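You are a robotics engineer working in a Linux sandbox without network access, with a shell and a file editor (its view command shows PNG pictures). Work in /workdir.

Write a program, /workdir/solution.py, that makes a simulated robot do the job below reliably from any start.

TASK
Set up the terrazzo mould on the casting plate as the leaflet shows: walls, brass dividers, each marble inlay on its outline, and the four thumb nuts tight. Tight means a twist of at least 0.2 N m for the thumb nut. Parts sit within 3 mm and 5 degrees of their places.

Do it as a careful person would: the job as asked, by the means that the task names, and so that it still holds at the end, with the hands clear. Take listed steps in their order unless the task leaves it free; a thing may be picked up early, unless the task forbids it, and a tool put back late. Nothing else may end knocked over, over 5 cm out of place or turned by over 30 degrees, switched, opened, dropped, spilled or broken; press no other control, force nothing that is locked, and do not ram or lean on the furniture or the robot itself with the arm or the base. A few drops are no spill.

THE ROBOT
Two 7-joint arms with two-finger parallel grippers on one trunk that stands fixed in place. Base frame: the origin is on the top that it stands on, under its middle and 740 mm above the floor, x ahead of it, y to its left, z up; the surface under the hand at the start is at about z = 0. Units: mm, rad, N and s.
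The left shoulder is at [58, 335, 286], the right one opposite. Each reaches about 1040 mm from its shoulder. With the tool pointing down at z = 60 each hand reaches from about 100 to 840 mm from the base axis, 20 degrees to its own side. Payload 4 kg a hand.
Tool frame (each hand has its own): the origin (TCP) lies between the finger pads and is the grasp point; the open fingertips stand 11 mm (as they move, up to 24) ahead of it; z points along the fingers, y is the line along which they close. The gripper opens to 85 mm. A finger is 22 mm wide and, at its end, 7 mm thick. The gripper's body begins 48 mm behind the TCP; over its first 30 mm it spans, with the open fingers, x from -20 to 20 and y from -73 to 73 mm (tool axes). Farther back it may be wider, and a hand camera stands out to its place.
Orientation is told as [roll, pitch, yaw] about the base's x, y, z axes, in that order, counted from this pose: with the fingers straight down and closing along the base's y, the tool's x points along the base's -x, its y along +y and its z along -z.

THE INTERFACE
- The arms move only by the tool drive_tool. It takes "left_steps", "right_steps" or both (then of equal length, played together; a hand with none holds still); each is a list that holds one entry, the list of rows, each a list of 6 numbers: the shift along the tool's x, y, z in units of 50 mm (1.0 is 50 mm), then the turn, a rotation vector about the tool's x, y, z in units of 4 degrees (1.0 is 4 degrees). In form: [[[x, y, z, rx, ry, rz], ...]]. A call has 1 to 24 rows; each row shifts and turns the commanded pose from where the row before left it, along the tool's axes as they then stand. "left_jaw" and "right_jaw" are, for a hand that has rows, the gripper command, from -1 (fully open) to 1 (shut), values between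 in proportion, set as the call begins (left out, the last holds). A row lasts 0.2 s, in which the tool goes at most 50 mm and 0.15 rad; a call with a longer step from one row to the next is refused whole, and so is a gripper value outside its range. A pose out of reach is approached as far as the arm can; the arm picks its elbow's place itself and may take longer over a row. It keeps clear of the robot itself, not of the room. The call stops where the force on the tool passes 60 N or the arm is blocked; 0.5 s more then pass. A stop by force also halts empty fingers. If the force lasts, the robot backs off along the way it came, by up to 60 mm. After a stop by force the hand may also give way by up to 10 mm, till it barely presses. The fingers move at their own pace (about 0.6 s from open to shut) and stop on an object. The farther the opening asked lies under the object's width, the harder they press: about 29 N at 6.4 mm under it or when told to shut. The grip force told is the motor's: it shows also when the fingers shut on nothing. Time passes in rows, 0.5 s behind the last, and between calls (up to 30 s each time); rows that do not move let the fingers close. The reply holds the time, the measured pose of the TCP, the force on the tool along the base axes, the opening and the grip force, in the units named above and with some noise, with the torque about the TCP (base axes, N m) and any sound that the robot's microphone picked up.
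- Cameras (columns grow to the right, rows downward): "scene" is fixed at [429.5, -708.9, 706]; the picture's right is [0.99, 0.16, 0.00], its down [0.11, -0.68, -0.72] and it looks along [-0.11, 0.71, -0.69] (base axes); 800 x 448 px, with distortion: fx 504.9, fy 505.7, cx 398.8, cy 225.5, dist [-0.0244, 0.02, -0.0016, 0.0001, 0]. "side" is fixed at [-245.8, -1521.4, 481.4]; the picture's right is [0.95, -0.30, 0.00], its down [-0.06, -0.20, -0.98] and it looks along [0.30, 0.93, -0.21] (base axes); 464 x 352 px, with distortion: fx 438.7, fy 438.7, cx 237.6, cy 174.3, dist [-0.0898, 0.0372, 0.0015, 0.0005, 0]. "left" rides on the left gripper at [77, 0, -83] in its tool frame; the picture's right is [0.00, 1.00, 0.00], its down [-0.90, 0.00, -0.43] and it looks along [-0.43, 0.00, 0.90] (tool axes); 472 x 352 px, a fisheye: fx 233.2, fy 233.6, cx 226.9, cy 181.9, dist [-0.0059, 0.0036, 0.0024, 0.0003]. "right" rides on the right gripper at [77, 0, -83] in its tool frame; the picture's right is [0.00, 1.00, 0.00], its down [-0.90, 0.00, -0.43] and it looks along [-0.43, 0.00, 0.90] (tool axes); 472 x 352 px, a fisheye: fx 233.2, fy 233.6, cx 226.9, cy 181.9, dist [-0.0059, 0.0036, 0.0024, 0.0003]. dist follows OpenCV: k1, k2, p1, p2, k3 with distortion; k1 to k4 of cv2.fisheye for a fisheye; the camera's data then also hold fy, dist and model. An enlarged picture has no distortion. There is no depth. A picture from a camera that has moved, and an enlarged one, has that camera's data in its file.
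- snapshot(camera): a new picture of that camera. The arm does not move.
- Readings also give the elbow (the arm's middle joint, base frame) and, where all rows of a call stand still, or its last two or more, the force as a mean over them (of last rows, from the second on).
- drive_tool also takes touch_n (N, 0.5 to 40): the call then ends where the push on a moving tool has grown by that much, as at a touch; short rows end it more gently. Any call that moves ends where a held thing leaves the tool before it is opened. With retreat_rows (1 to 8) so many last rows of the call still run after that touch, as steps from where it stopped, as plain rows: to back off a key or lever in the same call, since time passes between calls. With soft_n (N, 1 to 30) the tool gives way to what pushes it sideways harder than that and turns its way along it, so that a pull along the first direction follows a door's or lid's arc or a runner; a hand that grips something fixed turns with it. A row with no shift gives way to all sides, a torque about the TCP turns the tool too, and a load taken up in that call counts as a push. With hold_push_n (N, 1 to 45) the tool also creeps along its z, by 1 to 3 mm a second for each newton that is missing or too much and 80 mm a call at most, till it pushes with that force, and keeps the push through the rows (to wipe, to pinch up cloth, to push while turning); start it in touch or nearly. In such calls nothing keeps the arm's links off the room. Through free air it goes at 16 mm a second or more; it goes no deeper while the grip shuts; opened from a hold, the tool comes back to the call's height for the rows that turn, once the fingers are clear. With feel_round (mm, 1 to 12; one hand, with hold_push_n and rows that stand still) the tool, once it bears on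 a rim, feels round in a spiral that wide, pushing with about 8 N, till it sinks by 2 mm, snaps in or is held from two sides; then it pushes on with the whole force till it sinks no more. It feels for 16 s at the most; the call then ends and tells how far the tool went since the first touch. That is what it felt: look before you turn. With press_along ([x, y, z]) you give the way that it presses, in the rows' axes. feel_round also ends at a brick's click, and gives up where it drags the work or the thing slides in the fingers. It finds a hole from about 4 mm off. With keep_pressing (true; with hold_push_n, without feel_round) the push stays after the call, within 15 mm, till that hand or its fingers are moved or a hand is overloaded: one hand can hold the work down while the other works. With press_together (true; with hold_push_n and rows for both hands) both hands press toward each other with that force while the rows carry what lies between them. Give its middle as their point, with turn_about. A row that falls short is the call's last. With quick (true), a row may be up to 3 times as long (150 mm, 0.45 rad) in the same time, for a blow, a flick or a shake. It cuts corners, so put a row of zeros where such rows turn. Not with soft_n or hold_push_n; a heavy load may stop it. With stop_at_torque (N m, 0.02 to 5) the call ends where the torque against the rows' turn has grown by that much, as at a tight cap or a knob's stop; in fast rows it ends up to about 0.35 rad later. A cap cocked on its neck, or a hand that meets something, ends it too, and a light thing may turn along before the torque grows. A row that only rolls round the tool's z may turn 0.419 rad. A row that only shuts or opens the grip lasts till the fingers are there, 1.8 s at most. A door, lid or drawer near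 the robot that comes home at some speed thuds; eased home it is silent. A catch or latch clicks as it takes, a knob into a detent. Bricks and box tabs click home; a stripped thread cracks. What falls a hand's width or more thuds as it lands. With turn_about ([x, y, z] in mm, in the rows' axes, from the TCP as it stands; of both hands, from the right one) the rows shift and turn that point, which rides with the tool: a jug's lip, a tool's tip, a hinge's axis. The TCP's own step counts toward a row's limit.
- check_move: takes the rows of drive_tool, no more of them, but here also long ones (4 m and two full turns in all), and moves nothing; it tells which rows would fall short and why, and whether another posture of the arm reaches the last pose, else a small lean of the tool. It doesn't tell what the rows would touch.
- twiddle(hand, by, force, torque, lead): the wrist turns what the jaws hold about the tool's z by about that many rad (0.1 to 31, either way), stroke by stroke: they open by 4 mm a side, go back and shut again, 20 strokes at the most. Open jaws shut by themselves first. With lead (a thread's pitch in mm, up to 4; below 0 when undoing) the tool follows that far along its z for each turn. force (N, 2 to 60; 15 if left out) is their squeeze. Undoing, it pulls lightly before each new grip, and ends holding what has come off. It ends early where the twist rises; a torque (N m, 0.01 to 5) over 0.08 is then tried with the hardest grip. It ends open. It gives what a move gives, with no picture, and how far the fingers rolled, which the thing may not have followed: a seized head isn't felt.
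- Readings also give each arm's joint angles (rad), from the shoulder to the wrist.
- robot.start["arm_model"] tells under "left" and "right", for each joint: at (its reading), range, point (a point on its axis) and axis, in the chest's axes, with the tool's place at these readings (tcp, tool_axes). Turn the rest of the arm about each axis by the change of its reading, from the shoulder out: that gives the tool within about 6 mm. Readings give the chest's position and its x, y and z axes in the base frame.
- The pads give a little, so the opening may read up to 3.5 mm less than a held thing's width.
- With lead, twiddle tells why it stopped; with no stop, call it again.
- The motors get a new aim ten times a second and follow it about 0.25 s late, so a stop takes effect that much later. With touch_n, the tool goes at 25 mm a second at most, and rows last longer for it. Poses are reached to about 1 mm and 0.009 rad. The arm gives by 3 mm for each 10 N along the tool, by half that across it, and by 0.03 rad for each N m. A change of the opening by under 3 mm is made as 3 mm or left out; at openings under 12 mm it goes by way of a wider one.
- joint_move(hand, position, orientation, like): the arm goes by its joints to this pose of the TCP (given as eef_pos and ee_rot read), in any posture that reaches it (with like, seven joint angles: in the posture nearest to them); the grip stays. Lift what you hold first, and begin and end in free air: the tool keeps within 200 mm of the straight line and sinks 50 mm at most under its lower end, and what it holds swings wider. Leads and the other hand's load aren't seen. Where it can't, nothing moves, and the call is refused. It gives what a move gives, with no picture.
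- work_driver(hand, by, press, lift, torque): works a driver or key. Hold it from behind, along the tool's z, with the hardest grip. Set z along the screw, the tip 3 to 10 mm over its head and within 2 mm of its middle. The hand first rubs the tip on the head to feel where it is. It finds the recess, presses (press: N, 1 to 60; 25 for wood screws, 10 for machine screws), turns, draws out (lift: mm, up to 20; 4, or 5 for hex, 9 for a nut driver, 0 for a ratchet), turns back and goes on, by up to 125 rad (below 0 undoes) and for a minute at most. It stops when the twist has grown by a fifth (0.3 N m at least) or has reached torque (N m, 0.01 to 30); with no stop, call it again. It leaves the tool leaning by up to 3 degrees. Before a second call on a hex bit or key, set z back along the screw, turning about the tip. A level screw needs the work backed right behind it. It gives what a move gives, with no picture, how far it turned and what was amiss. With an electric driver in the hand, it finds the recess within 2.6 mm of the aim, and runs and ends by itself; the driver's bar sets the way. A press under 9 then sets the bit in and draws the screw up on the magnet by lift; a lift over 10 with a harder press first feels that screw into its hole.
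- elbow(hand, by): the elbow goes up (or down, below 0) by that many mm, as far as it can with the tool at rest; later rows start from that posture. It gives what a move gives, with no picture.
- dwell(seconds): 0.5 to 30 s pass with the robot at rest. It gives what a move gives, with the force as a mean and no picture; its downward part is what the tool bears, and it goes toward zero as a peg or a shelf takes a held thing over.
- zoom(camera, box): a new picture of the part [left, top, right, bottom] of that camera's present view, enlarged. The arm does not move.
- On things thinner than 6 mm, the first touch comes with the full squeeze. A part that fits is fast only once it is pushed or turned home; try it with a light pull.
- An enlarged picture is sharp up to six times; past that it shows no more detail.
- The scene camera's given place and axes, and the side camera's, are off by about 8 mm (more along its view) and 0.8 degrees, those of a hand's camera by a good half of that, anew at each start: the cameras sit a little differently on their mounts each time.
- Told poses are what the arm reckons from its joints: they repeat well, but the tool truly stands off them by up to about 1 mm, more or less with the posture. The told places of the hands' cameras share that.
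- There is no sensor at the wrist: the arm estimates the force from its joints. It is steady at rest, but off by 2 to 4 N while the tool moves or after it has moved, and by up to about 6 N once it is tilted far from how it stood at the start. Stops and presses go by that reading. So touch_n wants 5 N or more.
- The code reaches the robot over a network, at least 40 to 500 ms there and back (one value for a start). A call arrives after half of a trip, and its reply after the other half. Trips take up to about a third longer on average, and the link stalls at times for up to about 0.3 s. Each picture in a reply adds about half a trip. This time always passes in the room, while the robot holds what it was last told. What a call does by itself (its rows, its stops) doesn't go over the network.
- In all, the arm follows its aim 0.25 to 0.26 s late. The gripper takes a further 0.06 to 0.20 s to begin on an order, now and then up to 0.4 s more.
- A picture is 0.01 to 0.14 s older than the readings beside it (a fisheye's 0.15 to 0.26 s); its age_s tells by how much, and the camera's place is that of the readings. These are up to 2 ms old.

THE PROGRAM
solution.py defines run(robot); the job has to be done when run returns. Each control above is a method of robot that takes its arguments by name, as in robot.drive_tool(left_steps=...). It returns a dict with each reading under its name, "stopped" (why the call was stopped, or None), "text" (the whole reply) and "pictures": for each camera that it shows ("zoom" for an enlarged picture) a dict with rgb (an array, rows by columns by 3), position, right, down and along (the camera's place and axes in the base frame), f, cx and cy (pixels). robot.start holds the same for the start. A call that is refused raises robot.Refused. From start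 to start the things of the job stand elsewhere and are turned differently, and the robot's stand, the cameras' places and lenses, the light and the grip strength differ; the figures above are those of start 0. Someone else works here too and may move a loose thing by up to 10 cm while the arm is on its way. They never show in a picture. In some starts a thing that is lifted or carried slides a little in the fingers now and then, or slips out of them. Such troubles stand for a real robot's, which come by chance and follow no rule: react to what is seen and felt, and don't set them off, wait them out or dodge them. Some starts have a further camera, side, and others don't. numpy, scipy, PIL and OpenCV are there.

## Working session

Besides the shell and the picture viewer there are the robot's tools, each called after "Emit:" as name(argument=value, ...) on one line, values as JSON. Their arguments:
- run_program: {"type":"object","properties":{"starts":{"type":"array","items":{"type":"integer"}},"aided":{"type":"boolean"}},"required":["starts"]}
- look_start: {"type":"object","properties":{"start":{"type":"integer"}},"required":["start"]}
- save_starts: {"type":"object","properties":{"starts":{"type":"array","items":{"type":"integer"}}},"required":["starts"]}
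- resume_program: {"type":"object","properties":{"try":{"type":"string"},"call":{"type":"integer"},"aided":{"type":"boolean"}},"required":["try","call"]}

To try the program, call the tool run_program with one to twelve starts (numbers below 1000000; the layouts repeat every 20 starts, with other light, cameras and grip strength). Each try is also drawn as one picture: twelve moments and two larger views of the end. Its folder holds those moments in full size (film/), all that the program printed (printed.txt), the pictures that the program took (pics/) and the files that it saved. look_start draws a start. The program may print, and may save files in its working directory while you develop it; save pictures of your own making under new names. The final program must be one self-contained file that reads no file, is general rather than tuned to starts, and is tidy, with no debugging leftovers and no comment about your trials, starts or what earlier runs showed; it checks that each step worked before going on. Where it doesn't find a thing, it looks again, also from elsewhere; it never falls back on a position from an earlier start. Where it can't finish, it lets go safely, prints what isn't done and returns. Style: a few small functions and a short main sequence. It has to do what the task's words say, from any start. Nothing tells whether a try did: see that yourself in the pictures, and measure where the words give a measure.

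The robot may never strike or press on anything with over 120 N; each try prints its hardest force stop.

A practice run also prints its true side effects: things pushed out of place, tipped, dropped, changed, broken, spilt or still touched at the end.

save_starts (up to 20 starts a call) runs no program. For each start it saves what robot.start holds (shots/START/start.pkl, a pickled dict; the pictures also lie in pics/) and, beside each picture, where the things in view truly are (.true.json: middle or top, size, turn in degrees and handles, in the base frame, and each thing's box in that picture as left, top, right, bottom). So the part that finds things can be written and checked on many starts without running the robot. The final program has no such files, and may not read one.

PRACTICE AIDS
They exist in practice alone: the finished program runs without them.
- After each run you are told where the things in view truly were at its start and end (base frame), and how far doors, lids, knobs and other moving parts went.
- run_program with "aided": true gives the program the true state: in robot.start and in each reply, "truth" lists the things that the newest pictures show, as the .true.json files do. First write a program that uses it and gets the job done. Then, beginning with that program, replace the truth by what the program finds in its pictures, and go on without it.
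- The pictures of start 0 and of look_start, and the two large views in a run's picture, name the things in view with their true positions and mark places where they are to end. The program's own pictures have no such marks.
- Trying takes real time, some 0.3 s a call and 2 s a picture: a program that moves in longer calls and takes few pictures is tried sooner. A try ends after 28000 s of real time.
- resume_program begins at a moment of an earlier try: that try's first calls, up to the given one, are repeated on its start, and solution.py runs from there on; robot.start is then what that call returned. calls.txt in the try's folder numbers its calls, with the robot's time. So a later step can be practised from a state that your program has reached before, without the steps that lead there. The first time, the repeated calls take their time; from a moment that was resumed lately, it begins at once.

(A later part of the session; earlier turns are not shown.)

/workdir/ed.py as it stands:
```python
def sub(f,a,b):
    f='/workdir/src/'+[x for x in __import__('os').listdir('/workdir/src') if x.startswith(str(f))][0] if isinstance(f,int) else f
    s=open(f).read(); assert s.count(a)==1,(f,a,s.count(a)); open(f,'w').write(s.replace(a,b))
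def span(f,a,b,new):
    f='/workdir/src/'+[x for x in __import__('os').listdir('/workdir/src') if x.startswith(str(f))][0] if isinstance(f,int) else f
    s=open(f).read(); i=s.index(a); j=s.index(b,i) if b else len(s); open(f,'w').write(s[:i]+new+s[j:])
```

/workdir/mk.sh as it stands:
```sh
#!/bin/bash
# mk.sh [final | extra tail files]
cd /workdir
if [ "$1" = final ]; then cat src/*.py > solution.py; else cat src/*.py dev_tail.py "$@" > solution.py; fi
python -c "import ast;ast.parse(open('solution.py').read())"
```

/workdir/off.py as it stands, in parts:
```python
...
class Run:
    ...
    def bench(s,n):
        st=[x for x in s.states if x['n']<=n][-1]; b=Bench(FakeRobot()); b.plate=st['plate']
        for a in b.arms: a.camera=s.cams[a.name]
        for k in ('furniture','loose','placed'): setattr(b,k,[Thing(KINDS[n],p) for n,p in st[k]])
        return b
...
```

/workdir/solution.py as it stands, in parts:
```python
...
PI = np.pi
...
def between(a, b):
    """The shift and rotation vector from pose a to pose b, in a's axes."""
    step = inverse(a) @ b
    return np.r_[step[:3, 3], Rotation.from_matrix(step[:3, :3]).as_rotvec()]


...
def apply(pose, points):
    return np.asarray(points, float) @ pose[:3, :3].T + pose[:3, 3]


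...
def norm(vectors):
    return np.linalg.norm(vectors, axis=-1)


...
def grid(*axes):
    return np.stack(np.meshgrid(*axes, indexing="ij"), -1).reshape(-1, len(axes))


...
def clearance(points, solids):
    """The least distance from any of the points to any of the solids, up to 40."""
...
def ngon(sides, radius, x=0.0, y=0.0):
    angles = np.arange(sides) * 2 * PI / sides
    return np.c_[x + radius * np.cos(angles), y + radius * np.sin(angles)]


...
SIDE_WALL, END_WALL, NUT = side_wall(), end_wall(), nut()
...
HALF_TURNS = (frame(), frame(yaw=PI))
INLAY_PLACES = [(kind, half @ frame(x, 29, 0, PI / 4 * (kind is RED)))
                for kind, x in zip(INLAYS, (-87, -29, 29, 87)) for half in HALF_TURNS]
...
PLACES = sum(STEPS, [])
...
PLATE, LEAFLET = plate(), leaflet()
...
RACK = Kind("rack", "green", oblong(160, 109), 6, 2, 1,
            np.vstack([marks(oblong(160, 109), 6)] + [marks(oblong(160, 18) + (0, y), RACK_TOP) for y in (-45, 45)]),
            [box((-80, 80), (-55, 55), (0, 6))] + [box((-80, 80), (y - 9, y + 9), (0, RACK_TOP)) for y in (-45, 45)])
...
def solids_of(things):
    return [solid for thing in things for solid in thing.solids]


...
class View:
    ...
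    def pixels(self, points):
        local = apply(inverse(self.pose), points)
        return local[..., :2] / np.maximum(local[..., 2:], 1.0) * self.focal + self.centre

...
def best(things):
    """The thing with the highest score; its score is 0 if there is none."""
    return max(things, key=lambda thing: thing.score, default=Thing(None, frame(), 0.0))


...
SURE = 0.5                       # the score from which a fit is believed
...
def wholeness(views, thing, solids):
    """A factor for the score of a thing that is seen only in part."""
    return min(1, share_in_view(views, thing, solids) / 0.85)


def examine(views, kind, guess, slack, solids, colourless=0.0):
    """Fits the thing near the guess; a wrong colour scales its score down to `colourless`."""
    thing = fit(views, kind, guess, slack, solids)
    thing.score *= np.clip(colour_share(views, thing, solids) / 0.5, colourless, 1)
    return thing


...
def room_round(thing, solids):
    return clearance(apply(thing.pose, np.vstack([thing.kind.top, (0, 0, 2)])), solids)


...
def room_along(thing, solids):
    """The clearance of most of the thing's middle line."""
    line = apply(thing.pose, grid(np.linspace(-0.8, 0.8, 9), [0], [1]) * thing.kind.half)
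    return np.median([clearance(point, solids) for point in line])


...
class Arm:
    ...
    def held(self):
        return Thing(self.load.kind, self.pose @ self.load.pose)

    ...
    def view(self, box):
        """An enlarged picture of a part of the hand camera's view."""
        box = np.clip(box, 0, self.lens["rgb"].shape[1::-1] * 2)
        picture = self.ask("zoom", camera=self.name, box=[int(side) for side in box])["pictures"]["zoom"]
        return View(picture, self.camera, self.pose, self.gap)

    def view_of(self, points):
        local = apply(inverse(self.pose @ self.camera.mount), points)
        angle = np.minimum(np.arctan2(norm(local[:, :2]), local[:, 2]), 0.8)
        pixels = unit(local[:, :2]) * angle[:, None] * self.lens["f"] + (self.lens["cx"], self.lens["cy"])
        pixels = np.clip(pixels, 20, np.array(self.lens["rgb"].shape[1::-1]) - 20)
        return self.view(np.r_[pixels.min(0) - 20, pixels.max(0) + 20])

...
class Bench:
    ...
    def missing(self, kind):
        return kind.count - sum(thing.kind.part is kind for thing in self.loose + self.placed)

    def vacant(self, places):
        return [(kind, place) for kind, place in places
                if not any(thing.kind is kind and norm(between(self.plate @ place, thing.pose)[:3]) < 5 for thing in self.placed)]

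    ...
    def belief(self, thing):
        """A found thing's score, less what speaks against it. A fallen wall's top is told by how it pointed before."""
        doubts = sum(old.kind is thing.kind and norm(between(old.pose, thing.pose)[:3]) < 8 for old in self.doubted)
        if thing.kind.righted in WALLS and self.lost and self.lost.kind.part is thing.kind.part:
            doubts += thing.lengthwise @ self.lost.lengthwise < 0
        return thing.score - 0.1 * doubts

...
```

```bash
cd /workdir && cat src/1_geometry.py; sed -n '136,400p' src/2_things.py
```

```text
"""Sets up the terrazzo mould: walls, dividers, inlays and thumb nuts, in the leaflet's order.

Lengths are in mm. A pose is a 4 x 4 matrix in the base frame. A thing's own frame has its
origin under its middle, x along its length and z up.
"""
import contextlib
import functools
import heapq
import itertools
from dataclasses import dataclass, field, replace

import cv2
import numpy as np
from scipy import ndimage, optimize
from scipy.spatial.transform import Rotation

PI = np.pi
DOWN = np.diag([1.0, -1.0, -1.0, 1.0])


class Trouble(Exception):
    """A step didn't go as planned; `lost` is a thing that is no longer where it was."""

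    def __init__(self, what, lost=None):
        super().__init__(what)
        self.lost = lost


# ---------------------------------------------------------------- geometry

def frame(x=0.0, y=0.0, z=0.0, yaw=0.0):
    c, s = np.cos(yaw), np.sin(yaw)
    return np.array([[c, -s, 0, x], [s, c, 0, y], [0, 0, 1, z], [0, 0, 0, 1.0]])


def motion(twist):
    """The pose for a shift and a rotation vector."""
    pose = frame(*twist[:3])
    pose[:3, :3] = Rotation.from_rotvec(twist[3:]).as_matrix()
    return pose


def turn(axis, angle):
    return motion(np.eye(6)[3 + axis] * angle)


def raised(pose, height):
    return frame(z=height) @ pose


def between(a, b):
    """The shift and rotation vector from pose a to pose b, in a's axes."""
    step = inverse(a) @ b
    return np.r_[step[:3, 3], Rotation.from_matrix(step[:3, :3]).as_rotvec()]


def inverse(pose):
    return np.linalg.inv(pose)


def apply(pose, points):
    return np.asarray(points, float) @ pose[:3, :3].T + pose[:3, 3]


def heading(pose):
    return np.arctan2(pose[1, 0], pose[0, 0])


def wrap(angle, period=2 * PI):
    return (angle + period / 2) % period - period / 2


def norm(vectors):
    return np.linalg.norm(vectors, axis=-1)


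def unit(vectors):
    return vectors / np.maximum(norm(vectors), 1e-9)[..., None]


def grid(*axes):
    return np.stack(np.meshgrid(*axes, indexing="ij"), -1).reshape(-1, len(axes))
@dataclass(eq=False)
class Kind:
    name: str
    colour: str
    outline: np.ndarray          # of the top face
    height: float
    symmetry: int                # turns about z that leave it alike; 0 for a round thing
    count: int
    edges: np.ndarray = None
    solids: list = None
    core: tuple = ()             # solids that hide some of its own edges
    righted: "Kind" = None       # of a fallen thing: how it stands after the next quarter turn
    rest: np.ndarray = field(default_factory=frame)  # the upright part's frame in this one's

    def __post_init__(self):
        self.half = np.r_[self.outline.max(0), self.height / 2]
        self.small = self.half[0] < 20
        self.top = np.c_[grid(np.linspace(-0.8, 0.8, 9), [-0.4, 0, 0.4]) * self.half[:2], np.full(27, self.height)]
        if self.edges is None:
            self.edges = prism(self.outline * (1 - 0.3 / self.half[1]), 0.3, self.height - 0.3)
        if self.solids is None:
            corner = {0: self.half[0], 6: 11}.get(self.symmetry, 0)
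            self.solids = [Solid(frame(z=self.height / 2), self.half, corner)]

    @property
    def part(self):
        return self.righted.part if self.righted else self

    @property
    def turns(self):
        """The turns about z that leave it alike."""
        count = self.symmetry or 24
        return [frame(yaw=2 * PI * k / count) for k in range(count)]

    def skin(self):
        return self.solids[0].skin(6)

    def gripped(self):
        """The kind with more weight on its cross edges, which alone tell how it lies along the fingers."""
        across = (np.abs(self.edges[:, 4]) > 0.9) | self.small
        return replace(self, edges=np.vstack([self.edges[~across][::3], *[self.edges[across]] * 3]))

    def moved(self, pose):
        return replace(self, edges=moved_edges(pose, self.edges), core=[solid.moved(pose) for solid in self.core])


def side_wall():
    outline = oblong(306, 24, [(x, 6) for x in (-58, 0, 58)] + [(-121, 13.4), (121, 13.4)], 5)
    holes = [marks(ngon(20, 4.5, x), z, up=up) for x in (-139, 139) for z, up in ((28, 1), (0, -1))]
    lips = [notches((-58, 0, 58), 1.9, (7, 12), 25.5), notches((-121, 121), 5.5, (7, 12), 25.5)]
    return Kind("side wall", "white", outline, 28, 1, 2, np.vstack([prism(outline, 0, 28, 4), *holes, *lips]),
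                core=[box((-130, 130), (-10, 6.5), (1, 27.5))])


def end_wall():
    """A wall whose slotted side is bevelled at the top, beside the slot and at both ends."""
    bottom = oblong(122.6, 9.6, [(0, 3.8)], 3.8)
    half = np.array([(61.2, -4.8), (61.2, 1), (60.1, 1), (60.1, 4.8), (3.1, 4.8), (3.1, 1)])
    top = np.vstack([half, half[::-1] * [-1, 1]])
    rows = [edges[np.abs(edges[:, 2] - z) < span] for edges, z, span in
            ((prism(top, 0, 27.7), 27.7, 0.1), (prism(bottom, 0.2, 25.7), 0, 25.6))]
    return Kind("end wall", "orange", oblong(123, 10, [(0, 6)], 4), 28, 1, 2, np.vstack([*rows, notches([0], 1.9, (1, 5), 25.5)]),
                core=[box((-30, 30), (-3, 0.5), (1, 27))])


def divider(name, length, count, top_notches=()):
    """A strip with bevelled lower corners; the parts between top notches are bevelled above too."""
    x = length / 2
    top = [(x, 22), (x - 1.2, 24)] if top_notches else [(x, 24)]
    top += [(middle + dx, z) for middle in top_notches for dx, z in ((3.1, 24), (1.9, 22), (-1.9, 22), (-3.1, 24)) if middle + dx > 0]
    half = np.array([(x - 1.2, 0), (x, 2), *top])
    sides = list(sides_of(np.vstack([half, half[::-1] * [-1, 1]])))
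    rows = []
    for (a, b, out), (_, _, before) in zip(sides, sides[-1:] + sides):
        rows += [edge([*a, z], [*b, z], [out, (0, 0, np.sign(z))]) for z in (-1.6, 1.6) if norm(b - a) > 5]
        rows += [edge([*a, -1.5], [*a, 1.5], [out, before], 0, 0.7)]
    return Kind(name, "brass", oblong(length, 3), 24, 2, count, moved_edges(turn(0, PI / 2), np.vstack(rows)))


def nut():
    edges = np.vstack([prism(ngon(32, 13.75), 7, 18.1), marks(ngon(24, 4.35), 18.1)])
    return Kind("thumb nut", "brass", ngon(32, 14), 19, 0, 4, edges, core=[post(9.5, 7.5, 17.5)])


def fallen(kind, tip, symmetry, righted=None, more_edges=()):
    """The kind as it lies on the bench after tipping over by this turn."""
    edges = np.vstack([kind.edges, *more_edges])
    if kind.symmetry:
        edges[:, 12] = 0
    points = apply(tip, edges[:, :3])
    low, size = points.min(0), np.ptp(points, axis=0)
    rest = frame(*-low - size * [0.5, 0.5, 0]) @ tip
    outline = oblong(*size[:2]) if symmetry else kind.outline
    return Kind(kind.name, kind.colour, outline, size[2], symmetry, kind.count, moved_edges(rest, edges),
                core=[solid.moved(rest) for solid in kind.core], righted=righted or kind, rest=rest)


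@functools.cache
def lies_of(kind):
    """The ways in which a dropped part can come to rest other than upright."""
    if kind is NUT:
        collar = [prism(ngon(32, 8.2), -0.7, 7), marks(ngon(24, 4.35), -0.7, up=-1)]
        on_rim, leaning = [fallen(kind, turn(1, np.radians(angle)), 1, None, collar) for angle in (90, 58.5)]
        return [on_rim, leaning, fallen(kind, turn(1, PI), 0, on_rim, collar)]
    if kind in INLAYS:
        return [] if kind is RED else [fallen(kind, turn(1, PI / 2) @ turn(2, PI / 6), 2)]
    if kind in DIVIDERS:
        cuts = notches((-58, 0, 58), 1.9, (12, 22), 1.5) if kind is LONG_DIVIDER else notches([0, 0], 1.9, (2, 12), 1.5)
        face = np.vstack([cuts, edge((-kind.half[0], 2, 1.5), (kind.half[0], 2, 1.5))])
        return [fallen(kind, turn(0, -PI / 2), 1, None, [moved_edges(turn(0, PI / 2), face)])]
    block = prism(oblong(*2 * kind.half[:2] - 0.3), 0.15, kind.height - 0.15, 4)
    slots_up, slots_down = [fallen(replace(kind, edges=block), turn(0, side * PI / 2), 1, kind) for side in (1, -1)]
    return [replace(slots_up, edges=np.vstack([slots_up.edges, slot_lines(kind)])), slots_down]


def slot_lines(wall):
    """The edges of the slots of a wall that lies with them upward."""
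    slots = [((-58, 0, 58), 1.9), ((-121, 121), 5.5)] if wall is SIDE_WALL else [([0], 1.9)]
    return np.vstack([notches(places, half_width, (-11, 11), 2 * wall.half[1])[::3] for places, half_width in slots])


def plate():
    lines = [marks(shape, 0, style=1) for shape in PLATE_MARKS]
    tips = [marks(ngon(16, 3.35, x, y), STUD) for x, y in STUDS]
    solids = [box((-165, 165), (-100, 100), (-PLATE_TOP, 0))] + [post(4, 0, STUD, x, y) for x, y in STUDS]
    return Kind("plate", "white", oblong(330, 200), 0, 2, 1, np.vstack(lines + tips), solids)


def leaflet():
    """A sheet on a stand; its frame lies under the middle of the foot edge, with y to the back."""
    lean = frame(z=2) @ turn(0, np.radians(60))
    corners = apply(lean, [(-212, 304, 0), (-212, 0, 0), (212, 0, 0), (212, 304, 0)])
    edges = np.vstack([edge(a, b, [lean[:3, 2]] * 2, spacing=6) for a, b in zip(corners, corners[1:])])
    solids = [box((-214, 214), (0, 306), (-8, 0)).moved(lean), box((-214, 214), (0, 200), (0, 4)),
              box((-214, 214), (40, 152), (0, 65)), box((-214, 214), (90, 152), (0, 150))]
    return Kind("leaflet", "white", oblong(424, 4), 2, 1, 1, edges, solids)


PLATE_TOP, STUD, RACK_TOP = 15.0, 41.3, 18.0
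STUDS = [(x, y) for y in (70, -70) for x in (139, -139)]
SIDE_WALL, END_WALL, NUT = side_wall(), end_wall(), nut()
LONG_DIVIDER, SHORT_DIVIDER = divider("long divider", 238, 1, (58, 0)), divider("short divider", 123, 3)
BLACK = Kind("black hexagon inlay", "black", ngon(6, 15), 24, 6, 2)
BLUE = Kind("blue round inlay", "blue", ngon(32, 13), 24, 0, 2)
RED = Kind("red square inlay", "red", oblong(24, 24), 24, 4, 2)
GREEN = Kind("green round inlay", "green", ngon(32, 13), 24, 0, 2)
WALLS, DIVIDERS, INLAYS = [SIDE_WALL, END_WALL], [LONG_DIVIDER, SHORT_DIVIDER], [BLACK, BLUE, RED, GREEN]

# The leaflet's plan in the plate's frame: x runs to the reader's right, y away from the reader.
HALF_TURNS = (frame(), frame(yaw=PI))
INLAY_PLACES = [(kind, half @ frame(x, 29, 0, PI / 4 * (kind is RED)))
                for kind, x in zip(INLAYS, (-87, -29, 29, 87)) for half in HALF_TURNS]
STEPS = [[(SIDE_WALL, half @ frame(y=-70)) for half in HALF_TURNS],
         [(END_WALL, half @ frame(x=121, yaw=PI / 2)) for half in HALF_TURNS],
         [(LONG_DIVIDER, frame())],
         [(SHORT_DIVIDER, frame(x=x, yaw=PI / 2)) for x in (-58, 0, 58)],
         INLAY_PLACES,
         [(NUT, frame(x, y, 28)) for x, y in STUDS]]
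PLACES = sum(STEPS, [])
PARTS = [*WALLS, *DIVIDERS, *INLAYS, NUT]

PLATE_MARKS = [{BLACK: ngon(6, 17.05), RED: ngon(4, 18.9)}.get(kind, ngon(32, 14.95)) + pose[:2, 3] for kind, pose in INLAY_PLACES]
PLATE, LEAFLET = plate(), leaflet()
JAR = Kind("jar", "black", ngon(32, 37), 95, 0, 1)
RACK = Kind("rack", "green", oblong(160, 109), 6, 2, 1,
            np.vstack([marks(oblong(160, 109), 6)] + [marks(oblong(160, 18) + (0, y), RACK_TOP) for y in (-45, 45)]),
            [box((-80, 80), (-55, 55), (0, 6))] + [box((-80, 80), (y - 9, y + 9), (0, RACK_TOP)) for y in (-45, 45)])
BACK = Kind("wall of the room", "white", oblong(1200, 2), 0, 1, 1, edge((-650, 0, 0), (600, 0, 0), spacing=6),
            [box((-1500, 1500), (0, 200), (0, 1500))])
TABLE = box((-2000, 2000), (-2000, 2000), (-100, 0))
TRUNK = [post(49, 0, 60), box((-130, 62), (-32, 32), (0, 120)),
         box((-22, 22), (-22, 22), (0, 900)).moved(frame(z=100) @ turn(1, -0.24))]


@dataclass(eq=False)
class Thing:
    kind: Kind
    pose: np.ndarray
    score: float = 1.0

    @property
    def solids(self):
        return [solid.moved(self.pose) for solid in self.kind.solids]

    @property
    def lengthwise(self):
        return (self.pose @ self.kind.rest)[:3, 0]


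def solids_of(things):
    return [solid for thing in things for solid in thing.solids]
```

```bash
cd /workdir && cat src/3_vision.py src/4_finding.py
```

```text
# ---------------------------------------------------------------- pictures and fitting

SCATTER = np.random.default_rng(0).uniform(-1, 1, (100, 60, 6)) * np.linspace(0, 1, 60)[:, None] ** 0.3


@dataclass
class Camera:
    """What is known of a hand's camera: its pose in the tool frame, and its colour cast."""
    mount: np.ndarray
    balance: np.ndarray = field(default_factory=lambda: np.ones(3))


def told_pose(picture):
    pose = np.eye(4)
    pose[:3] = np.c_[picture["right"], picture["down"], picture["along"], picture["position"]]
    return pose


class View:
    """An enlarged picture, with the solids of the hand that stand in its way."""

    def __init__(self, picture, camera, tool, gap):
        self.camera, self.tool, self.hand = camera, tool, [solid.moved(tool) for solid in hand_solids(gap)]
        self.focal, self.centre = picture["f"], np.array([picture["cx"], picture["cy"]])
        rgb = picture["rgb"].astype(np.float32)
        self.rgb = cv2.GaussianBlur(rgb * (170 / np.percentile(rgb.mean(2), 70)), (0, 0), 0.9)
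        self.size = np.array(rgb.shape[1::-1])
        self.maps = None

    @property
    def pose(self):
        return self.tool @ self.camera.mount

    def pixels(self, points):
        local = apply(inverse(self.pose), points)
        return local[..., :2] / np.maximum(local[..., 2:], 1.0) * self.focal + self.centre

    def sees(self, points, solids=()):
        pixels = self.pixels(points)
        seen = ((pixels > 3) & (pixels < self.size - 4)).all(-1)
        for solid in [*self.hand, *solids]:
            seen[seen] = ~solid.hides(points[seen], self.pose[:3, 3])
        return seen

    def sample(self, pixels, image=None):
        pixels = pixels.astype(np.float32)
        return cv2.remap(self.rgb if image is None else image, pixels[..., 0], pixels[..., 1], cv2.INTER_CUBIC,
                         borderMode=cv2.BORDER_REPLICATE)

    def edge_maps(self):
        """How much each pixel looks like a step, in eight directions, and like a dark line."""
        if self.maps is None:
            gy, gx = np.gradient(self.rgb, axis=(0, 1))
            steps = np.array([norm(gx * np.cos(a) + gy * np.sin(a)) for a in np.arange(8) * PI / 8], np.float32)
            steps = np.maximum(steps - 0.7 * np.roll(steps, 4, 0), 0)
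            line = cv2.morphologyEx(self.rgb.mean(2), cv2.MORPH_BLACKHAT, np.ones((9, 9), np.uint8))
            self.maps = np.array([cv2.GaussianBlur(m / (m + 12), (0, 0), 1.0) for m in [*steps, line]])
        return self.maps


class Trace:
    """A model's edges as they should lie in one view, and how they move with the model."""

    def __init__(self, view, edges, pose, solids):
        eye = apply(inverse(pose), view.pose[:3, 3])
        ray = unit(eye - edges[:, :3])
        first, second = (ray * edges[:, 6:9]).sum(1), (ray * edges[:, 9:12]).sum(1)
        facing = np.where(edges[:, 12] == 2, first * second < 0, np.maximum(first, second) > 0.12)
        edges = edges[facing & (norm(np.cross(ray, edges[:, 3:6])) > 0.2)]
        edges = edges[view.sees(apply(pose, edges[:, :3]), solids)]
        self.view, self.points, self.line = view, edges[:, :3], edges[:, 12] == 1
        self.pixels = self.project(pose)
        self.normal = unit(view.pixels(apply(pose, self.points + edges[:, 3:6] * 0.1)) - self.pixels)[:, ::-1] * [1, -1]
        self.flow = np.stack([(self.project(pose @ motion(d * 1e-4)) - self.pixels) * 1e4 for d in np.eye(6)], -1)

    def project(self, pose):
        return self.view.pixels(apply(pose, self.points))

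    def rate(self, twists, stride):
        """The edge strength under the model for each of many trial motions."""
        maps, pick = self.view.edge_maps(), slice(None, None, stride)
        direction = np.round(np.arctan2(self.normal[pick, 1], self.normal[pick, 0]) * 8 / PI).astype(int) % 8
        layer = np.where(self.line[pick], 8, direction)[:, None]
        u, v = [np.clip(self.pixels[pick, k, None] + self.flow[pick, k] @ twists.T + 0.5, 0, self.view.size[k] - 1).astype(np.int32)
                for k in (0, 1)]
        return maps[layer, v, u].sum(0)

    def peaks(self):
        """Across each sample: where the picture has edges (in pixels) and how clear they are."""
        offsets = np.arange(-6, 6.1, 0.5)
        across = self.pixels[:, None] + offsets[:, None] * self.normal[:, None]
        along = self.normal[:, None, ::-1] * [1, -1]
        colours = np.mean([self.view.sample(across + k * along) for k in (-1, 0, 1)], 0)
        grey = colours.mean(2)
        step = norm(colours[:, 2:] - colours[:, :-2])[:, 2:-2]
        dark = grey[:, 6:] + grey[:, :-6] - 2 * grey[:, 3:-3]
        response = np.where(self.line[:, None], dark, step)
        a, b, c = response[:, :-2], response[:, 1:-1], response[:, 2:]
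        is_peak = (b > a) & (b >= c) & (b > 0)
        where = offsets[4:-4] + 0.25 * (a - c) / np.where(is_peak, a - 2 * b + c, np.inf)
        return where, np.where(is_peak, b ** 2 / (b ** 2 + 7.0 ** 2), 0)


def traces_of(views, kind, pose, solids):
    solids = [*solids, *(solid.moved(pose) for solid in kind.core)]
    traces = [Trace(view, kind.edges, pose, solids) for view in views]
    return [trace for trace in traces if len(trace.points) >= 6]


def search(traces, slack):
    """The best motion within the slack, from a grid; a coarse grid is refined round its best nodes."""
    speed = np.percentile(norm(np.vstack([t.flow for t in traces]).transpose(0, 2, 1)), 80, axis=0) + 1e-6
    pitch = 2.0
    while np.prod(2 * (slack * speed // pitch) + 1) > 25000:
        pitch *= 1.1
    twists = grid(*[np.arange(-n, n + 1) * pitch / s for n, s in zip(slack * speed // pitch, speed)])
    stride = sum(len(t.points) for t in traces) // 250 + 1
    while True:
        rating = sum(trace.rate(twists, stride) for trace in traces) * (1 - 0.02 * ((twists / (slack + 1e-9)) ** 2).sum(1))
        if pitch < 3:
            return twists[np.argmax(rating)]
        pitch /= 1.4
        twists = np.clip(twists[np.argsort(-rating)[:100], None] + SCATTER * pitch / speed, -slack, slack).reshape(-1, 6)


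def refine(traces, slack, strayed, widths):
    """The motion that draws the model onto the nearest edges, and each sample's support."""
    slope = np.vstack([(t.flow * t.normal[..., None]).sum(1) for t in traces])
    where, clear = [np.vstack(part) for part in zip(*[t.peaks() for t in traces])]
    blur = np.maximum(1, 0.33 * norm(slope[:, :3]))[:, None]     # bevels widen an edge that is seen from close by
    prior, twist = 12 / (slack + 1e-7) ** 2, np.zeros(6)
    for width in widths:
        match = clear * np.exp(-0.5 * ((where - (slope @ twist)[:, None]) / (width * blur)) ** 2)
        share = match / (match.sum(1, keepdims=True) + 0.3)
        twist = np.linalg.solve(slope.T @ (slope * share.sum(1)[:, None]) + np.diag(prior * 0.1),
                                slope.T @ (share * where).sum(1) - prior * 0.1 * strayed)
    return twist, (clear * (np.abs(where - (slope @ twist)[:, None]) < 1.2 * blur)).max(1)


def fit(views, kind, guess, slack, solids=()):
    """The thing of this kind near the guess; slack bounds its shift and turn in its own axes.

    Its score is the share of its visible edges that the pictures bear out.
    """
    slack = np.array(slack, float) * [1, 1, 1, 1, 1, kind.symmetry > 0]
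    traces = traces_of(views, kind, guess, solids)
    if not traces:
        return Thing(kind, guess, 0.0)
    pose, support = guess @ motion(search(traces, slack)), [0.0]
    for widths in ((2, 1.7, 1.4, 1.2), (1.2, 1, 0.8, 0.8)):
        traces = traces_of(views, kind, pose, solids)
        if traces:
            twist, support = refine(traces, slack, between(guess, pose), widths)
            pose = pose @ motion(twist)
    return Thing(kind, pose, np.sum(support) / (len(support) + 4))


def best(things):
    """The thing with the highest score; its score is 0 if there is none."""
    return max(things, key=lambda thing: thing.score, default=Thing(None, frame(), 0.0))


# ---------------------------------------------------------------- finding things on the bench

HUES = {"green": (138, 25, 0.05), "blue": (-117, 25, 0.04), "red": (16, 13, 0.13), "orange": (46, 9, 0.42), "brass": (75, 12, 0.38)}
SURE = 0.5                       # the score from which a fit is believed
CELL = 1.5                       # mm to a pixel of a plan view
BENCH = grid(np.arange(-120, 800, CELL), np.arange(-700, 700, CELL)).reshape(-1, int(1400 / CELL) + 1, 2)


def plan_view(views, picture_of, z, solids=(), backdrop=()):
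    """The mean of the views' pictures, laid on the level plane at height z.

    It leaves out what the solids hide and what is seen against the backdrop's solids.
    """
    points = np.dstack([BENCH, np.full(BENCH.shape[:2], z)])
    total, count = np.zeros((2, *BENCH.shape[:2]), np.float32)
    for view in views:
        few, eye = points[1::3, 1::3], view.pose[:3, 3]
        seen = view.sees(few, solids) & view.sees(eye + (few - eye) * eye[2] / (eye[2] - z), backdrop)
        seen = cv2.resize(seen.astype(np.float32), BENCH.shape[1::-1]) > 0.5
        total += seen * view.sample(view.pixels(points), picture_of(view))
        count += seen
    return total / (count + 0.05)


def stencil(shapes, yaw, draw):
    """The shapes, turned by yaw and drawn on the plan view's grid, with a sum of one."""
    reach = int(max(norm(shape).max() for shape in shapes) / CELL) + 8
    canvas = np.zeros((2 * reach + 1, 2 * reach + 1), np.uint8)
    turned = [(shape @ frame(yaw=yaw)[:2, :2].T / CELL + reach)[:, ::-1] for shape in shapes]
    draw(canvas, [np.round(shape * 16).astype(np.int32) for shape in turned])
    return canvas.astype(np.float32) / canvas.sum()


def filled(canvas, shapes):
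    cv2.fillPoly(canvas, shapes, 255, cv2.LINE_AA, 4)


def outlined(canvas, shapes):
    cv2.polylines(canvas, shapes, True, 255, 1, cv2.LINE_AA, 4)


def best_matches(plans, shapes, yaws, draw, apart):
    """The poses at which the shapes stand out most from their surroundings; `plans` maps heights to plan views."""
    window, = ndimage.find_objects((sum(plans.values()) > 0).astype(int)) or [np.s_[:1, :1]]
    cells = BENCH[window]
    top, height, top_yaw = np.zeros((3, *cells.shape[:2]), np.float32)
    for yaw in yaws:
        inside = stencil(shapes, yaw, draw)
        around = (cv2.dilate(inside, np.ones((11, 11))) > 0) & (cv2.dilate(inside, np.ones((3, 3))) == 0)
        for z, plan in plans.items():
            match = cv2.filter2D(plan[window], -1, inside - 0.8 * around.astype(np.float32) / around.sum(), borderType=cv2.BORDER_CONSTANT)
            height[match > top], top_yaw[match > top] = z, yaw
            top = np.maximum(top, match)
    peaks = np.argwhere((top == ndimage.maximum_filter(top, int(apart / CELL))) & (top > 0.25 * top.max()))
    peaks = sorted(map(tuple, peaks), key=lambda at: -top[at])
    return [frame(*cells[at], height[at], top_yaw[at]) for at in peaks[:40]]


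def find_plate(views):
    plan = cv2.GaussianBlur(plan_view(views, lambda view: view.edge_maps()[8], PLATE_TOP), (0, 0), 1.5)
    guesses = best_matches({PLATE_TOP: plan}, PLATE_MARKS, np.radians(np.arange(-180, 0, 3)), outlined, 40)[:3]
    plate = best(fit([view], PLATE, guess, [12, 12, 12, 0, 0, 0.05]) for guess in guesses for view in views)
    if plate.score < SURE:
        raise Trouble("the casting plate isn't seen")
    return frame(*plate.pose[:2, 3], PLATE_TOP, heading(plate.pose))


def calibrate(camera, views, guess):
    """Learns the camera's true mount and colour cast from views of the plate; gives the plate's pose."""
    points, sightings, greys = np.c_[grid([-100, -35, 35, 100], [-45, 0, 45]), np.zeros(12)], [], []
    for view in views:
        plate = fit([view], PLATE, guess, [20, 20, 22, 0.025, 0.025, 0.04])
        spots = apply(plate.pose, points)
        if plate.score > SURE and view.sees(spots).any():
            sightings.append((view, view.pixels(spots)))
            greys.append(np.median(view.sample(view.pixels(spots[view.sees(spots)])[None])[0], 0))
    if len(sightings) < 4:
        raise Trouble("the plate's outlines aren't seen")

    def misfit(unknowns):
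        camera.mount = told @ motion(unknowns[:6])
        spots = apply(guess @ frame(*unknowns[6:8], 0, unknowns[8]), points)
        return np.r_[np.concatenate([(view.pixels(spots) - seen).ravel() for view, seen in sightings]), unknowns[3:6] * 100]

    told = camera.mount
    unknowns = optimize.least_squares(misfit, np.zeros(9), loss="soft_l1", f_scale=2, x_scale="jac").x
    grey = np.median(unit(np.array(greys)), 0)
    camera.mount, camera.balance = told @ motion(unknowns[:6]), grey.mean() / grey
    return guess @ frame(*unknowns[6:8], 0, unknowns[8])


def likeness(rgb, colour):
    """How much white-balanced pixels look like the colour, from 0 to 1."""
    logs = np.log(np.maximum(rgb, 0) + 8)
    u, v, light = logs[..., 0] - logs[..., 1], logs[..., 1] - logs[..., 2], logs.mean(-1)
    strength = np.hypot(u, v)
    if colour in ("white", "black"):
        return ramp(strength, 0.19, 0.1) * (ramp(light, 5.05, 5.3) if colour == "white" else ramp(light, 5.35, 5.15))
    hue, spread, faint = HUES[colour]
    off = np.abs(wrap(np.degrees(np.arctan2(v, u)) - hue, 360))
    glare = 0.8 * ramp(light, 5.28, 5.4) * (colour == "brass")
    return np.maximum(ramp(off, spread + 8, spread) * ramp(strength, faint, 1.4 * faint + 0.03), glare)


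def ramp(values, zero, one):
    return np.clip((values - zero) / (one - zero), 0, 1).astype(np.float32)


def colour_share(views, thing, solids):
    """The share of the thing that shows its colour: of its top or, as that may glare, of its body."""
    kind, shares = thing.kind, []
    for points in (apply(thing.pose, kind.top), apply(thing.pose, kind.top * [1, 1, 0.2])):
        seen = [(view, view.pixels(points[view.sees(points, solids)])) for view in views]
        hits = [likeness(view.sample(pixels[None])[0] * view.camera.balance, kind.colour) for view, pixels in seen if len(pixels)]
        shares.append(np.concatenate([np.zeros(6), *hits]).mean())
    return max(shares)


def share_in_view(views, thing, solids):
    points = apply(thing.pose, thing.kind.top * [1.2, 1, 1])
    return np.any([view.sees(points, solids) for view in views], 0).mean()


def wholeness(views, thing, solids):
    """A factor for the score of a thing that is seen only in part."""
    return min(1, share_in_view(views, thing, solids) / 0.85)


def examine(views, kind, guess, slack, solids, colourless=0.0):
    """Fits the thing near the guess; a wrong colour scales its score down to `colourless`."""
    thing = fit(views, kind, guess, slack, solids)
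    thing.score *= np.clip(colour_share(views, thing, solids) / 0.5, colourless, 1)
    return thing


def seen_off(views, thing, solids, least):
    """How far off its pose the views have a part, 1.7 degrees counting as a mm; infinite if they don't show it."""
    slack = [5, 5, 0, 0, 0, 0.15] if thing.kind.small else [1, 1.5, 0, 0, 0, 0.01]    # the slots hold a long part
    seen = fit(views, thing.kind, thing.pose, slack, solids)
    error = between(thing.pose, seen.pose)
    return max(norm(error[:2]), np.degrees(abs(error[5])) / 1.7) if seen.score > least else np.inf


def lie_of_wall(views, thing, solids):
    """How a fallen wall lies: with its slots up if they show, else with them down."""
    up, down = lies_of(thing.kind.part)
    slots = fit(views, replace(up, edges=slot_lines(up.part)), thing.pose, [1.5, 0.1, 0, 0, 0, 0], solids)
    return up if slots.score > 0.3 else down


def score_elsewhere(views, thing, solids):
    """How well a long part fits at best when it is shifted along its length."""
    slides = np.outer(np.arange(20, 101, 16), (1, -1)).ravel()
    return best(fit(views, thing.kind, thing.pose @ frame(slide), [8, 1.5, 0, 0, 0, 0.005], solids) for slide in slides).score


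def sits_at(thing, pose):
    """Whether a part that was found anew has this pose, as far as its fit can tell."""
    bounds = [1.5, 1.5, 2.5, 0.07, 0.07, 0.05 if thing.kind.symmetry else PI] if thing.kind.small else [7, 2.5, 2.5, 0.1, 0.025, 0.025]
    return (np.abs(between(pose, thing.pose)) < bounds).all()


def room_round(thing, solids):
    return clearance(apply(thing.pose, np.vstack([thing.kind.top, (0, 0, 2)])), solids)


def can_stand(thing, solids):
    """Whether something bears the thing there, and nothing else takes up its room."""
    borne = thing.pose[2, 3] < 1 or clearance(apply(thing.pose, thing.kind.top * [1, 1, 0]), solids) < 1
    return borne and room_round(thing, solids) > -2.5 and clearance(apply(thing.pose, [0, 0, 5]), solids) > -4


def colour_plan(views, kind, z, solids, backdrop):
    return plan_view(views, lambda view: likeness(view.rgb * view.camera.balance, kind.colour), z, solids, backdrop)


def yaws_of(kind):
    return np.arange(0, PI / max(1, kind.symmetry // 2), min(3 / kind.half[0], 0.2)) if kind.symmetry else [0]


def spins_of(kind, step):
    """Turns about z, this far apart, that change how the kind looks."""
    return [frame(yaw=spin) for spin in np.arange(0, 2 * PI / (kind.symmetry or 24) - 0.01, step)]


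def find(views, kind, floor, solids):
    """The things of the kind that may stand level at this height, clear of the solids."""
    slack = [4 + kind.half[0] / 10, 6 if kind.small else 13, 0, 0, 0, 7 / kind.half[0]]
    plan = colour_plan(views, kind, floor + kind.height - 2, solids, solids if kind.part in INLAYS and not floor else ())
    guesses = best_matches({floor: plan}, [kind.outline], yaws_of(kind), filled, 36)
    guesses = [guess for guess in guesses if can_stand(Thing(kind, guess), solids)][:kind.count + (3 if kind.righted else 7)]
    spins = spins_of(kind, PI / 4 if kind.righted and kind.small else PI)
    found = [examine(views, kind, guess @ spin, slack, solids) for guess in guesses for spin in spins]
    return [replace(thing, score=thing.score * wholeness(views, thing, solids)) for thing in found if room_round(thing, solids) > -0.5]


def fit_leaning(views, kind, guess, slack, solids):
    """Fits a thing that may lean. The guess and the result are poses of its middle."""
    middle = frame(z=kind.half[2])
    seen = fit(views, kind.moved(inverse(middle)), guess, slack, solids)
    return Thing(kind, seen.pose, seen.score * wholeness(views, Thing(kind, seen.pose @ inverse(middle)), solids))


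def lean_at(views, kind, spots, solids):
    """The best fit near the spots: first by the thing's long edges, then along its length."""
    tilt, length = min(0.42, 20 / kind.half[0]), kind.half[0]
    slack = np.array([5 + length / 10, 7, 8, 0.42, tilt, tilt / 2 + 0.2 * kind.small])
    rolls = (0,) if kind.righted or kind.small else (0, 0.8, -0.8)
    thing = best(fit_leaning(views, kind, spot @ turn(0, roll), slack, solids) for spot in spots for roll in rolls)
    slides = [0] if kind.small or thing.score < 0.3 else np.linspace(-0.9, 0.9, 7) * length
    thing = best(fit_leaning(views, kind.gripped, thing.pose @ frame(slide), slack * [1.2, 0.2, 0.2, 0.2, 0.1, 0.1], solids)
                 for slide in slides)
    thing = fit_leaning(views, kind, thing.pose, slack / 3, solids)
    thing = Thing(kind, thing.pose @ frame(z=-kind.half[2]), thing.score * (0.95 - 0.15 * np.arccos(min(1, thing.pose[2, 2]))))
    return replace(thing, score=thing.score * min(1, colour_share(views, thing, solids) / 0.5))


def room_along(thing, solids):
    """The clearance of most of the thing's middle line."""
    line = apply(thing.pose, grid(np.linspace(-0.8, 0.8, 9), [0], [1]) * thing.kind.half)
    return np.median([clearance(point, solids) for point in line])


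def find_leaning(views, part, solids, backdrop):
    """The ways in which the part may lie on or against the solids; this takes views from several sides."""
    plans = {z: colour_plan(views, part, z + 6 * part.small, solids, backdrop) for z in range(10, 75, 10)}
    shape, yaws = (ngon(16, 13), [0]) if part.small else (oblong(2 * part.half[0], 20), yaws_of(part))
    spots = best_matches(plans, [shape], yaws, filled, 36)[:3]
    found = [lean_at(views, kind, [spot @ spin for spot in spots], solids)
             for kind in [part] + lies_of(part) for spin in spins_of(kind, 0.7 if kind.small else PI) if spots]
    return [thing for thing in found if room_along(thing, solids) > -1]


def find_furniture(views, plate, solids):
    """The leaflet and the room's wall, which stand behind the plate, the rack and the jar."""
    guesses = [plate @ frame(x, y, -PLATE_TOP) for x in (-150, -50, 50, 150) for y in (130, 160, 190, 220)]
    leaflet = best(fit(views, LEAFLET, guess, [55, 17, 0, 0, 0, 0.1]) for guess in guesses)
    things = [leaflet, fit(views, BACK, plate @ frame(0, 380, -PLATE_TOP), [0, 40, 0, 0, 0, 0.01], leaflet.solids)]
    for kind in (RACK, JAR):
        found = find(views, kind, 0, [*solids, *solids_of(things)])
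        things += heapq.nlargest(1, [thing for thing in found if thing.score > 0.25], key=lambda thing: thing.score)
    return things
```

```bash
cd /workdir && awk 'length>130 {print FILENAME":"FNR": "length": "$0}' src/*.py; cat t78.py
```

```text
src/2_things.py:207: 134:     top += [(middle + dx, z) for middle in top_notches for dx, z in ((3.1, 24), (1.9, 22), (-1.9, 22), (-3.1, 24)) if middle + dx > 0]
src/2_things.py:299: 131: PLATE_MARKS = [{BLACK: ngon(6, 17.05), RED: ngon(4, 18.9)}.get(kind, ngon(32, 14.95)) + pose[:2, 3] for kind, pose in INLAY_PLACES]
src/3_vision.py:86: 132:         u, v = [np.clip(self.pixels[pick, k, None] + self.flow[pick, k] @ twists.T + 0.5, 0, self.view.size[k] - 1).astype(np.int32)
src/4_finding.py:5: 132: HUES = {"green": (138, 25, 0.05), "blue": (-117, 25, 0.04), "red": (16, 13, 0.13), "orange": (46, 9, 0.42), "brass": (75, 12, 0.38)}
src/4_finding.py:53: 139:             match = cv2.filter2D(plan[window], -1, inside - 0.8 * around.astype(np.float32) / around.sum(), borderType=cv2.BORDER_CONSTANT)
src/4_finding.py:161: 135:     bounds = [1.5, 1.5, 2.5, 0.07, 0.07, 0.05 if thing.kind.symmetry else PI] if thing.kind.small else [7, 2.5, 2.5, 0.1, 0.025, 0.025]
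src/4_finding.py:196: 135:     return [replace(thing, score=thing.score * wholeness(views, thing, solids)) for thing in found if room_round(thing, solids) > -0.5]
src/6_planning.py:206: 142:     spots.sort(key=lambda spot: norm((spot - arm.pose)[:2, 3]) + norm((spot - target)[:2, 3]) + 20 * norm(between(arm.pose, spot @ grip)[3:]))
src/6_planning.py:214: 138:         roomy = [spot for spot in spots if clearance(apply(spot, kind.skin), others) > room and clearance(apply(spot, hand), others) > 10]
src/6_planning.py:224: 141:     for (x, y, yaw, roll), spin in itertools.product(grid((330, 400), (0, 70, -70), np.arange(24) * PI / 12, (-PI / 4, PI / 4)), HALF_TURNS):
src/7_bench.py:63: 142:             if self.belief(thing) > SURE and self.missing(thing.kind.part) > 0 and room_along(thing, solids_of(self.loose + self.placed)) > 4:
src/7_bench.py:64: 146:                 homes = [self.plate @ place @ spin for kind, place in self.vacant(PLACES) if kind is thing.kind is not NUT for spin in kind.turns]
src/7_bench.py:87: 136:                 seen = best(examine(views, kind, thing.pose @ way, [along, 8, 0, 0, 0, 8 / kind.half[0]], solids, 0.65) for way in ways)
src/7_bench.py:135: 135:     for spin, height, ahead in ((2.3, 200, -60), (1.5, 120, -20), (0.8, 200, 20), (-0.8, 200, 20), (-1.5, 120, -20), (-2.3, 200, -60)):
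src/7_bench.py:208: 132:     points = [apply(thing.pose, [x, 0, 0]) for thing in bench.furniture for x in {PLATE: (-70, 70), RACK: (0,)}.get(thing.kind, ())]
src/8_job.py:206: 133:     views = [arm.view_of(np.vstack([apply(arm.held.pose, kind.top * [1.25, 1, 1]), apply(target, grid([-45, 45], [-45, 45], [0]))]))]
from off import *
import os
tags={}
for d in sorted(glob.glob('runs/01[5-9]_*')+glob.glob('runs/020_*')):
    s=int(d.split('start')[1])
    if os.path.exists(d+'/views.pkl') and os.path.getsize(d+'/views.pkl')>2e7: tags[s%20]=d.split('/')[1].replace('_start','_')
print(tags)
ims=[]
for l in sorted(tags):
    r=Run(tags[l]); st=[s for s in r.states if s['furniture']][-1]; P=[p for n,p in st['furniture'] if n=='leaflet'][0]@frame(z=2)@turn(0,np.radians(60))
    us=np.arange(-212,212,1.15); vs=np.arange(304,0,-1.15); X=apply(P,np.stack(np.broadcast_arrays(us[None],vs[:,None],0),-1))
    acc=np.zeros((*X.shape[:2],3)); q=np.zeros(X.shape[:2])
    for n in sorted(r.raw)[:70]:
        v=r.view(n); 
        if v.sees(X[::20,::20]).mean()<.1: continue
        s=v.sees(X); w=s*v.focal/norm(X-v.pose[:3,3])*np.abs(unit(X-v.pose[:3,3])@P[:3,2]); im=v.sample(v.pixels(X))*v.camera.balance
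        acc[w>q]=im[w>q]; q=np.maximum(q,w)
    im=np.clip(acc,0,255).astype(np.uint8)[...,::-1].copy(); cv2.putText(im,tags[l],(4,16),0,.6,(0,0,255),2); ims.append(im)
cv2.imwrite('v/a.png',mosaic(ims,5))
```

```bash
cd /workdir && python - <<'EOF'
from ed import *
sub(2, '''    top += [(middle + dx, z) for middle in top_notches for dx, z in ((3.1, 24), (1.9, 22), (-1.9, 22), (-3.1, 24)) if middle + dx > 0]
''', '''    notch = ((3.1, 24), (1.9, 22), (-1.9, 22), (-3.1, 24))
    top += [(middle + dx, z) for middle in top_notches for dx, z in notch if middle + dx > 0]
''')
sub(2, '''ngon(32, 14.95)) + pose[:2, 3] for kind, pose in INLAY_PLACES]''', '''ngon(32, 14.95)) + pose[:2, 3]
               for kind, pose in INLAY_PLACES]''')
sub(3, '''        u, v = [np.clip(self.pixels[pick, k, None] + self.flow[pick, k] @ twists.T + 0.5, 0, self.view.size[k] - 1).astype(np.int32)
                for k in (0, 1)]
''', '''        moved = [self.pixels[pick, k, None] + self.flow[pick, k] @ twists.T + 0.5 for k in (0, 1)]
        u, v = [np.clip(values, 0, size - 1).astype(np.int32) for values, size in zip(moved, self.view.size)]
''')
sub(4, '''HUES = {"green": (138, 25, 0.05), "blue": (-117, 25, 0.04), "red": (16, 13, 0.13), "orange": (46, 9, 0.42), "brass": (75, 12, 0.38)}
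''', '''HUES = {"green": (138, 25, 0.05), "blue": (-117, 25, 0.04), "red": (16, 13, 0.13),    # angle, spread and least strength
        "orange": (46, 9, 0.42), "brass": (75, 12, 0.38)}
''')
sub(4, '''        for z, plan in plans.items():
            match = cv2.filter2D(plan[window], -1, inside - 0.8 * around.astype(np.float32) / around.sum(), borderType=cv2.BORDER_CONSTANT)
''', '''        kernel = inside - 0.8 * around.astype(np.float32) / around.sum()
        for z, plan in plans.items():
            match = cv2.filter2D(plan[window], -1, kernel, borderType=cv2.BORDER_CONSTANT)
''')
sub(4, '''    bounds = [1.5, 1.5, 2.5, 0.07, 0.07, 0.05 if thing.kind.symmetry else PI] if thing.kind.small else [7, 2.5, 2.5, 0.1, 0.025, 0.025]
''', '''    spin = 0.05 if thing.kind.symmetry else PI
    bounds = [1.5, 1.5, 2.5, 0.07, 0.07, spin] if thing.kind.small else [7, 2.5, 2.5, 0.1, 0.025, 0.025]
''')
sub(4, '''    return [replace(thing, score=thing.score * wholeness(views, thing, solids)) for thing in found if room_round(thing, solids) > -0.5]
''', '''    found = [thing for thing in found if room_round(thing, solids) > -0.5]
    return [replace(thing, score=thing.score * wholeness(views, thing, solids)) for thing in found]
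''')
sub(6, '''    spots.sort(key=lambda spot: norm((spot - arm.pose)[:2, 3]) + norm((spot - target)[:2, 3]) + 20 * norm(between(arm.pose, spot @ grip)[3:]))
''', '''    spots.sort(key=lambda spot: norm((spot - arm.pose)[:2, 3]) + norm((spot - target)[:2, 3])
               + 20 * norm(between(arm.pose, spot @ grip)[3:]))
''')
sub(6, '''        roomy = [spot for spot in spots if clearance(apply(spot, kind.skin), others) > room and clearance(apply(spot, hand), others) > 10]
''', '''        roomy = [spot for spot in spots
                 if clearance(apply(spot, kind.skin), others) > room and clearance(apply(spot, hand), others) > 10]
''')
sub(6, '''    for (x, y, yaw, roll), spin in itertools.product(grid((330, 400), (0, 70, -70), np.arange(24) * PI / 12, (-PI / 4, PI / 4)), HALF_TURNS):
''', '''    places = grid((330, 400), (0, 70, -70), np.arange(24) * PI / 12, (-PI / 4, PI / 4))
    for (x, y, yaw, roll), spin in itertools.product(places, HALF_TURNS):
''')
sub(7, '''            if self.belief(thing) > SURE and self.missing(thing.kind.part) > 0 and room_along(thing, solids_of(self.loose + self.placed)) > 4:
                homes = [self.plate @ place @ spin for kind, place in self.vacant(PLACES) if kind is thing.kind is not NUT for spin in kind.turns]
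''', '''            wanted = self.belief(thing) > SURE and self.missing(thing.kind.part) > 0
            if wanted and room_along(thing, solids_of(self.loose + self.placed)) > 4:
                homes = [self.plate @ place @ spin for kind, place in self.vacant(PLACES)
                         if kind is thing.kind is not NUT for spin in kind.turns]
''')
sub(7, '''                seen = best(examine(views, kind, thing.pose @ way, [along, 8, 0, 0, 0, 8 / kind.half[0]], solids, 0.65) for way in ways)
''', '''                slack = [along, 8, 0, 0, 0, 8 / kind.half[0]]
                seen = best(examine(views, kind, thing.pose @ way, slack, solids, 0.65) for way in ways)
''')
sub(7, '''    for spin, height, ahead in ((2.3, 200, -60), (1.5, 120, -20), (0.8, 200, 20), (-0.8, 200, 20), (-1.5, 120, -20), (-2.3, 200, -60)):
''', '''    stops = ((2.3, 200, -60), (1.5, 120, -20), (0.8, 200, 20), (-0.8, 200, 20), (-1.5, 120, -20), (-2.3, 200, -60))
    for spin, height, ahead in stops:
''')
sub(7, '''    points = [apply(thing.pose, [x, 0, 0]) for thing in bench.furniture for x in {PLATE: (-70, 70), RACK: (0,)}.get(thing.kind, ())]
''', '''    offsets = {PLATE: (-70, 70), RACK: (0,)}
    points = [apply(thing.pose, [x, 0, 0]) for thing in bench.furniture for x in offsets.get(thing.kind, ())]
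''')
sub(8, '''    views = [arm.view_of(np.vstack([apply(arm.held.pose, kind.top * [1.25, 1, 1]), apply(target, grid([-45, 45], [-45, 45], [0]))]))]
''', '''    round_target = apply(target, grid([-45, 45], [-45, 45], [0]))
    views = [arm.view_of(np.vstack([apply(arm.held.pose, kind.top * [1.25, 1, 1]), round_target]))]
''')
EOF
awk 'length>130' src/*.py | wc -l; ./mk.sh; python -m pyflakes solution.py 2>/dev/null | head
sed -e "s#glob.glob('runs/01\[5-9\]_\*')+glob.glob('runs/020_\*')#glob.glob('runs/024_*')#" -e "s#    if os.path.exists(d+'/views.pkl') and#    if s%20 in (12,13,14,15,16,17,19) and os.path.exists(d+'/views.pkl') and#" -e "s#mosaic(ims,5)#mosaic(ims,4)#" t78.py > t82.py; time python t82.py
```

```text
0
{12: '024_52', 13: '024_53', 14: '024_54', 15: '024_55', 16: '024_56', 17: '024_57', 19: '024_59'}
real	0m12.558s
user	0m13.148s
sys	0m0.498s
```

View /workdir/v/a.png

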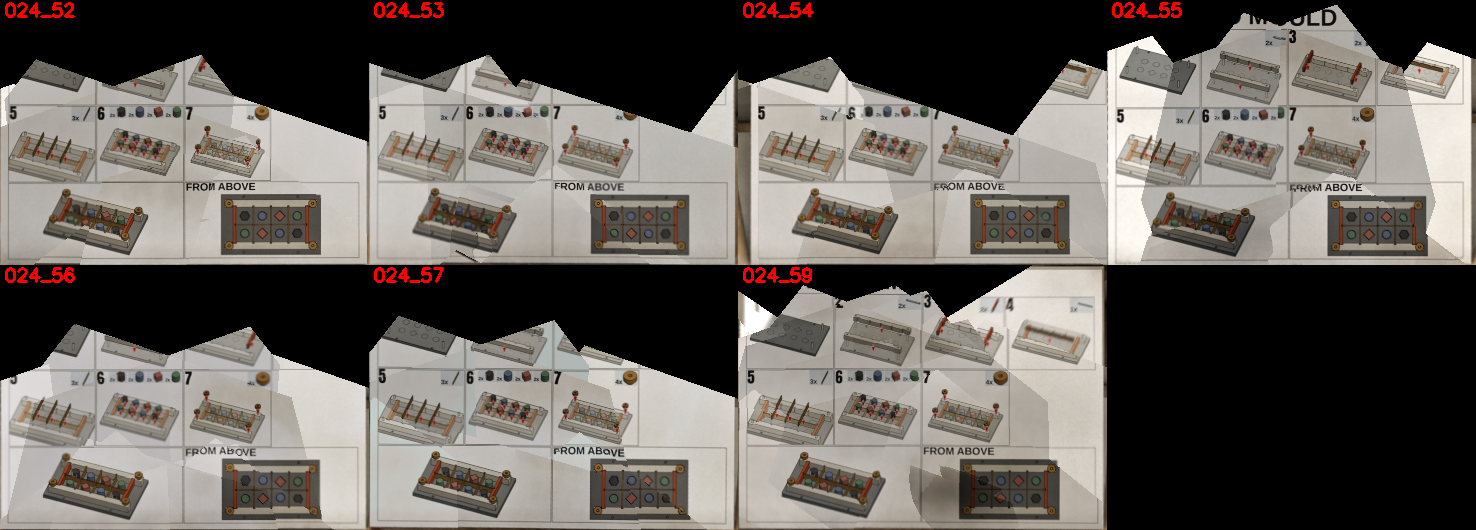

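```bash
cd /workdir && ./mk.sh && cp -r src old/src_032
```

```text
(no output)
```

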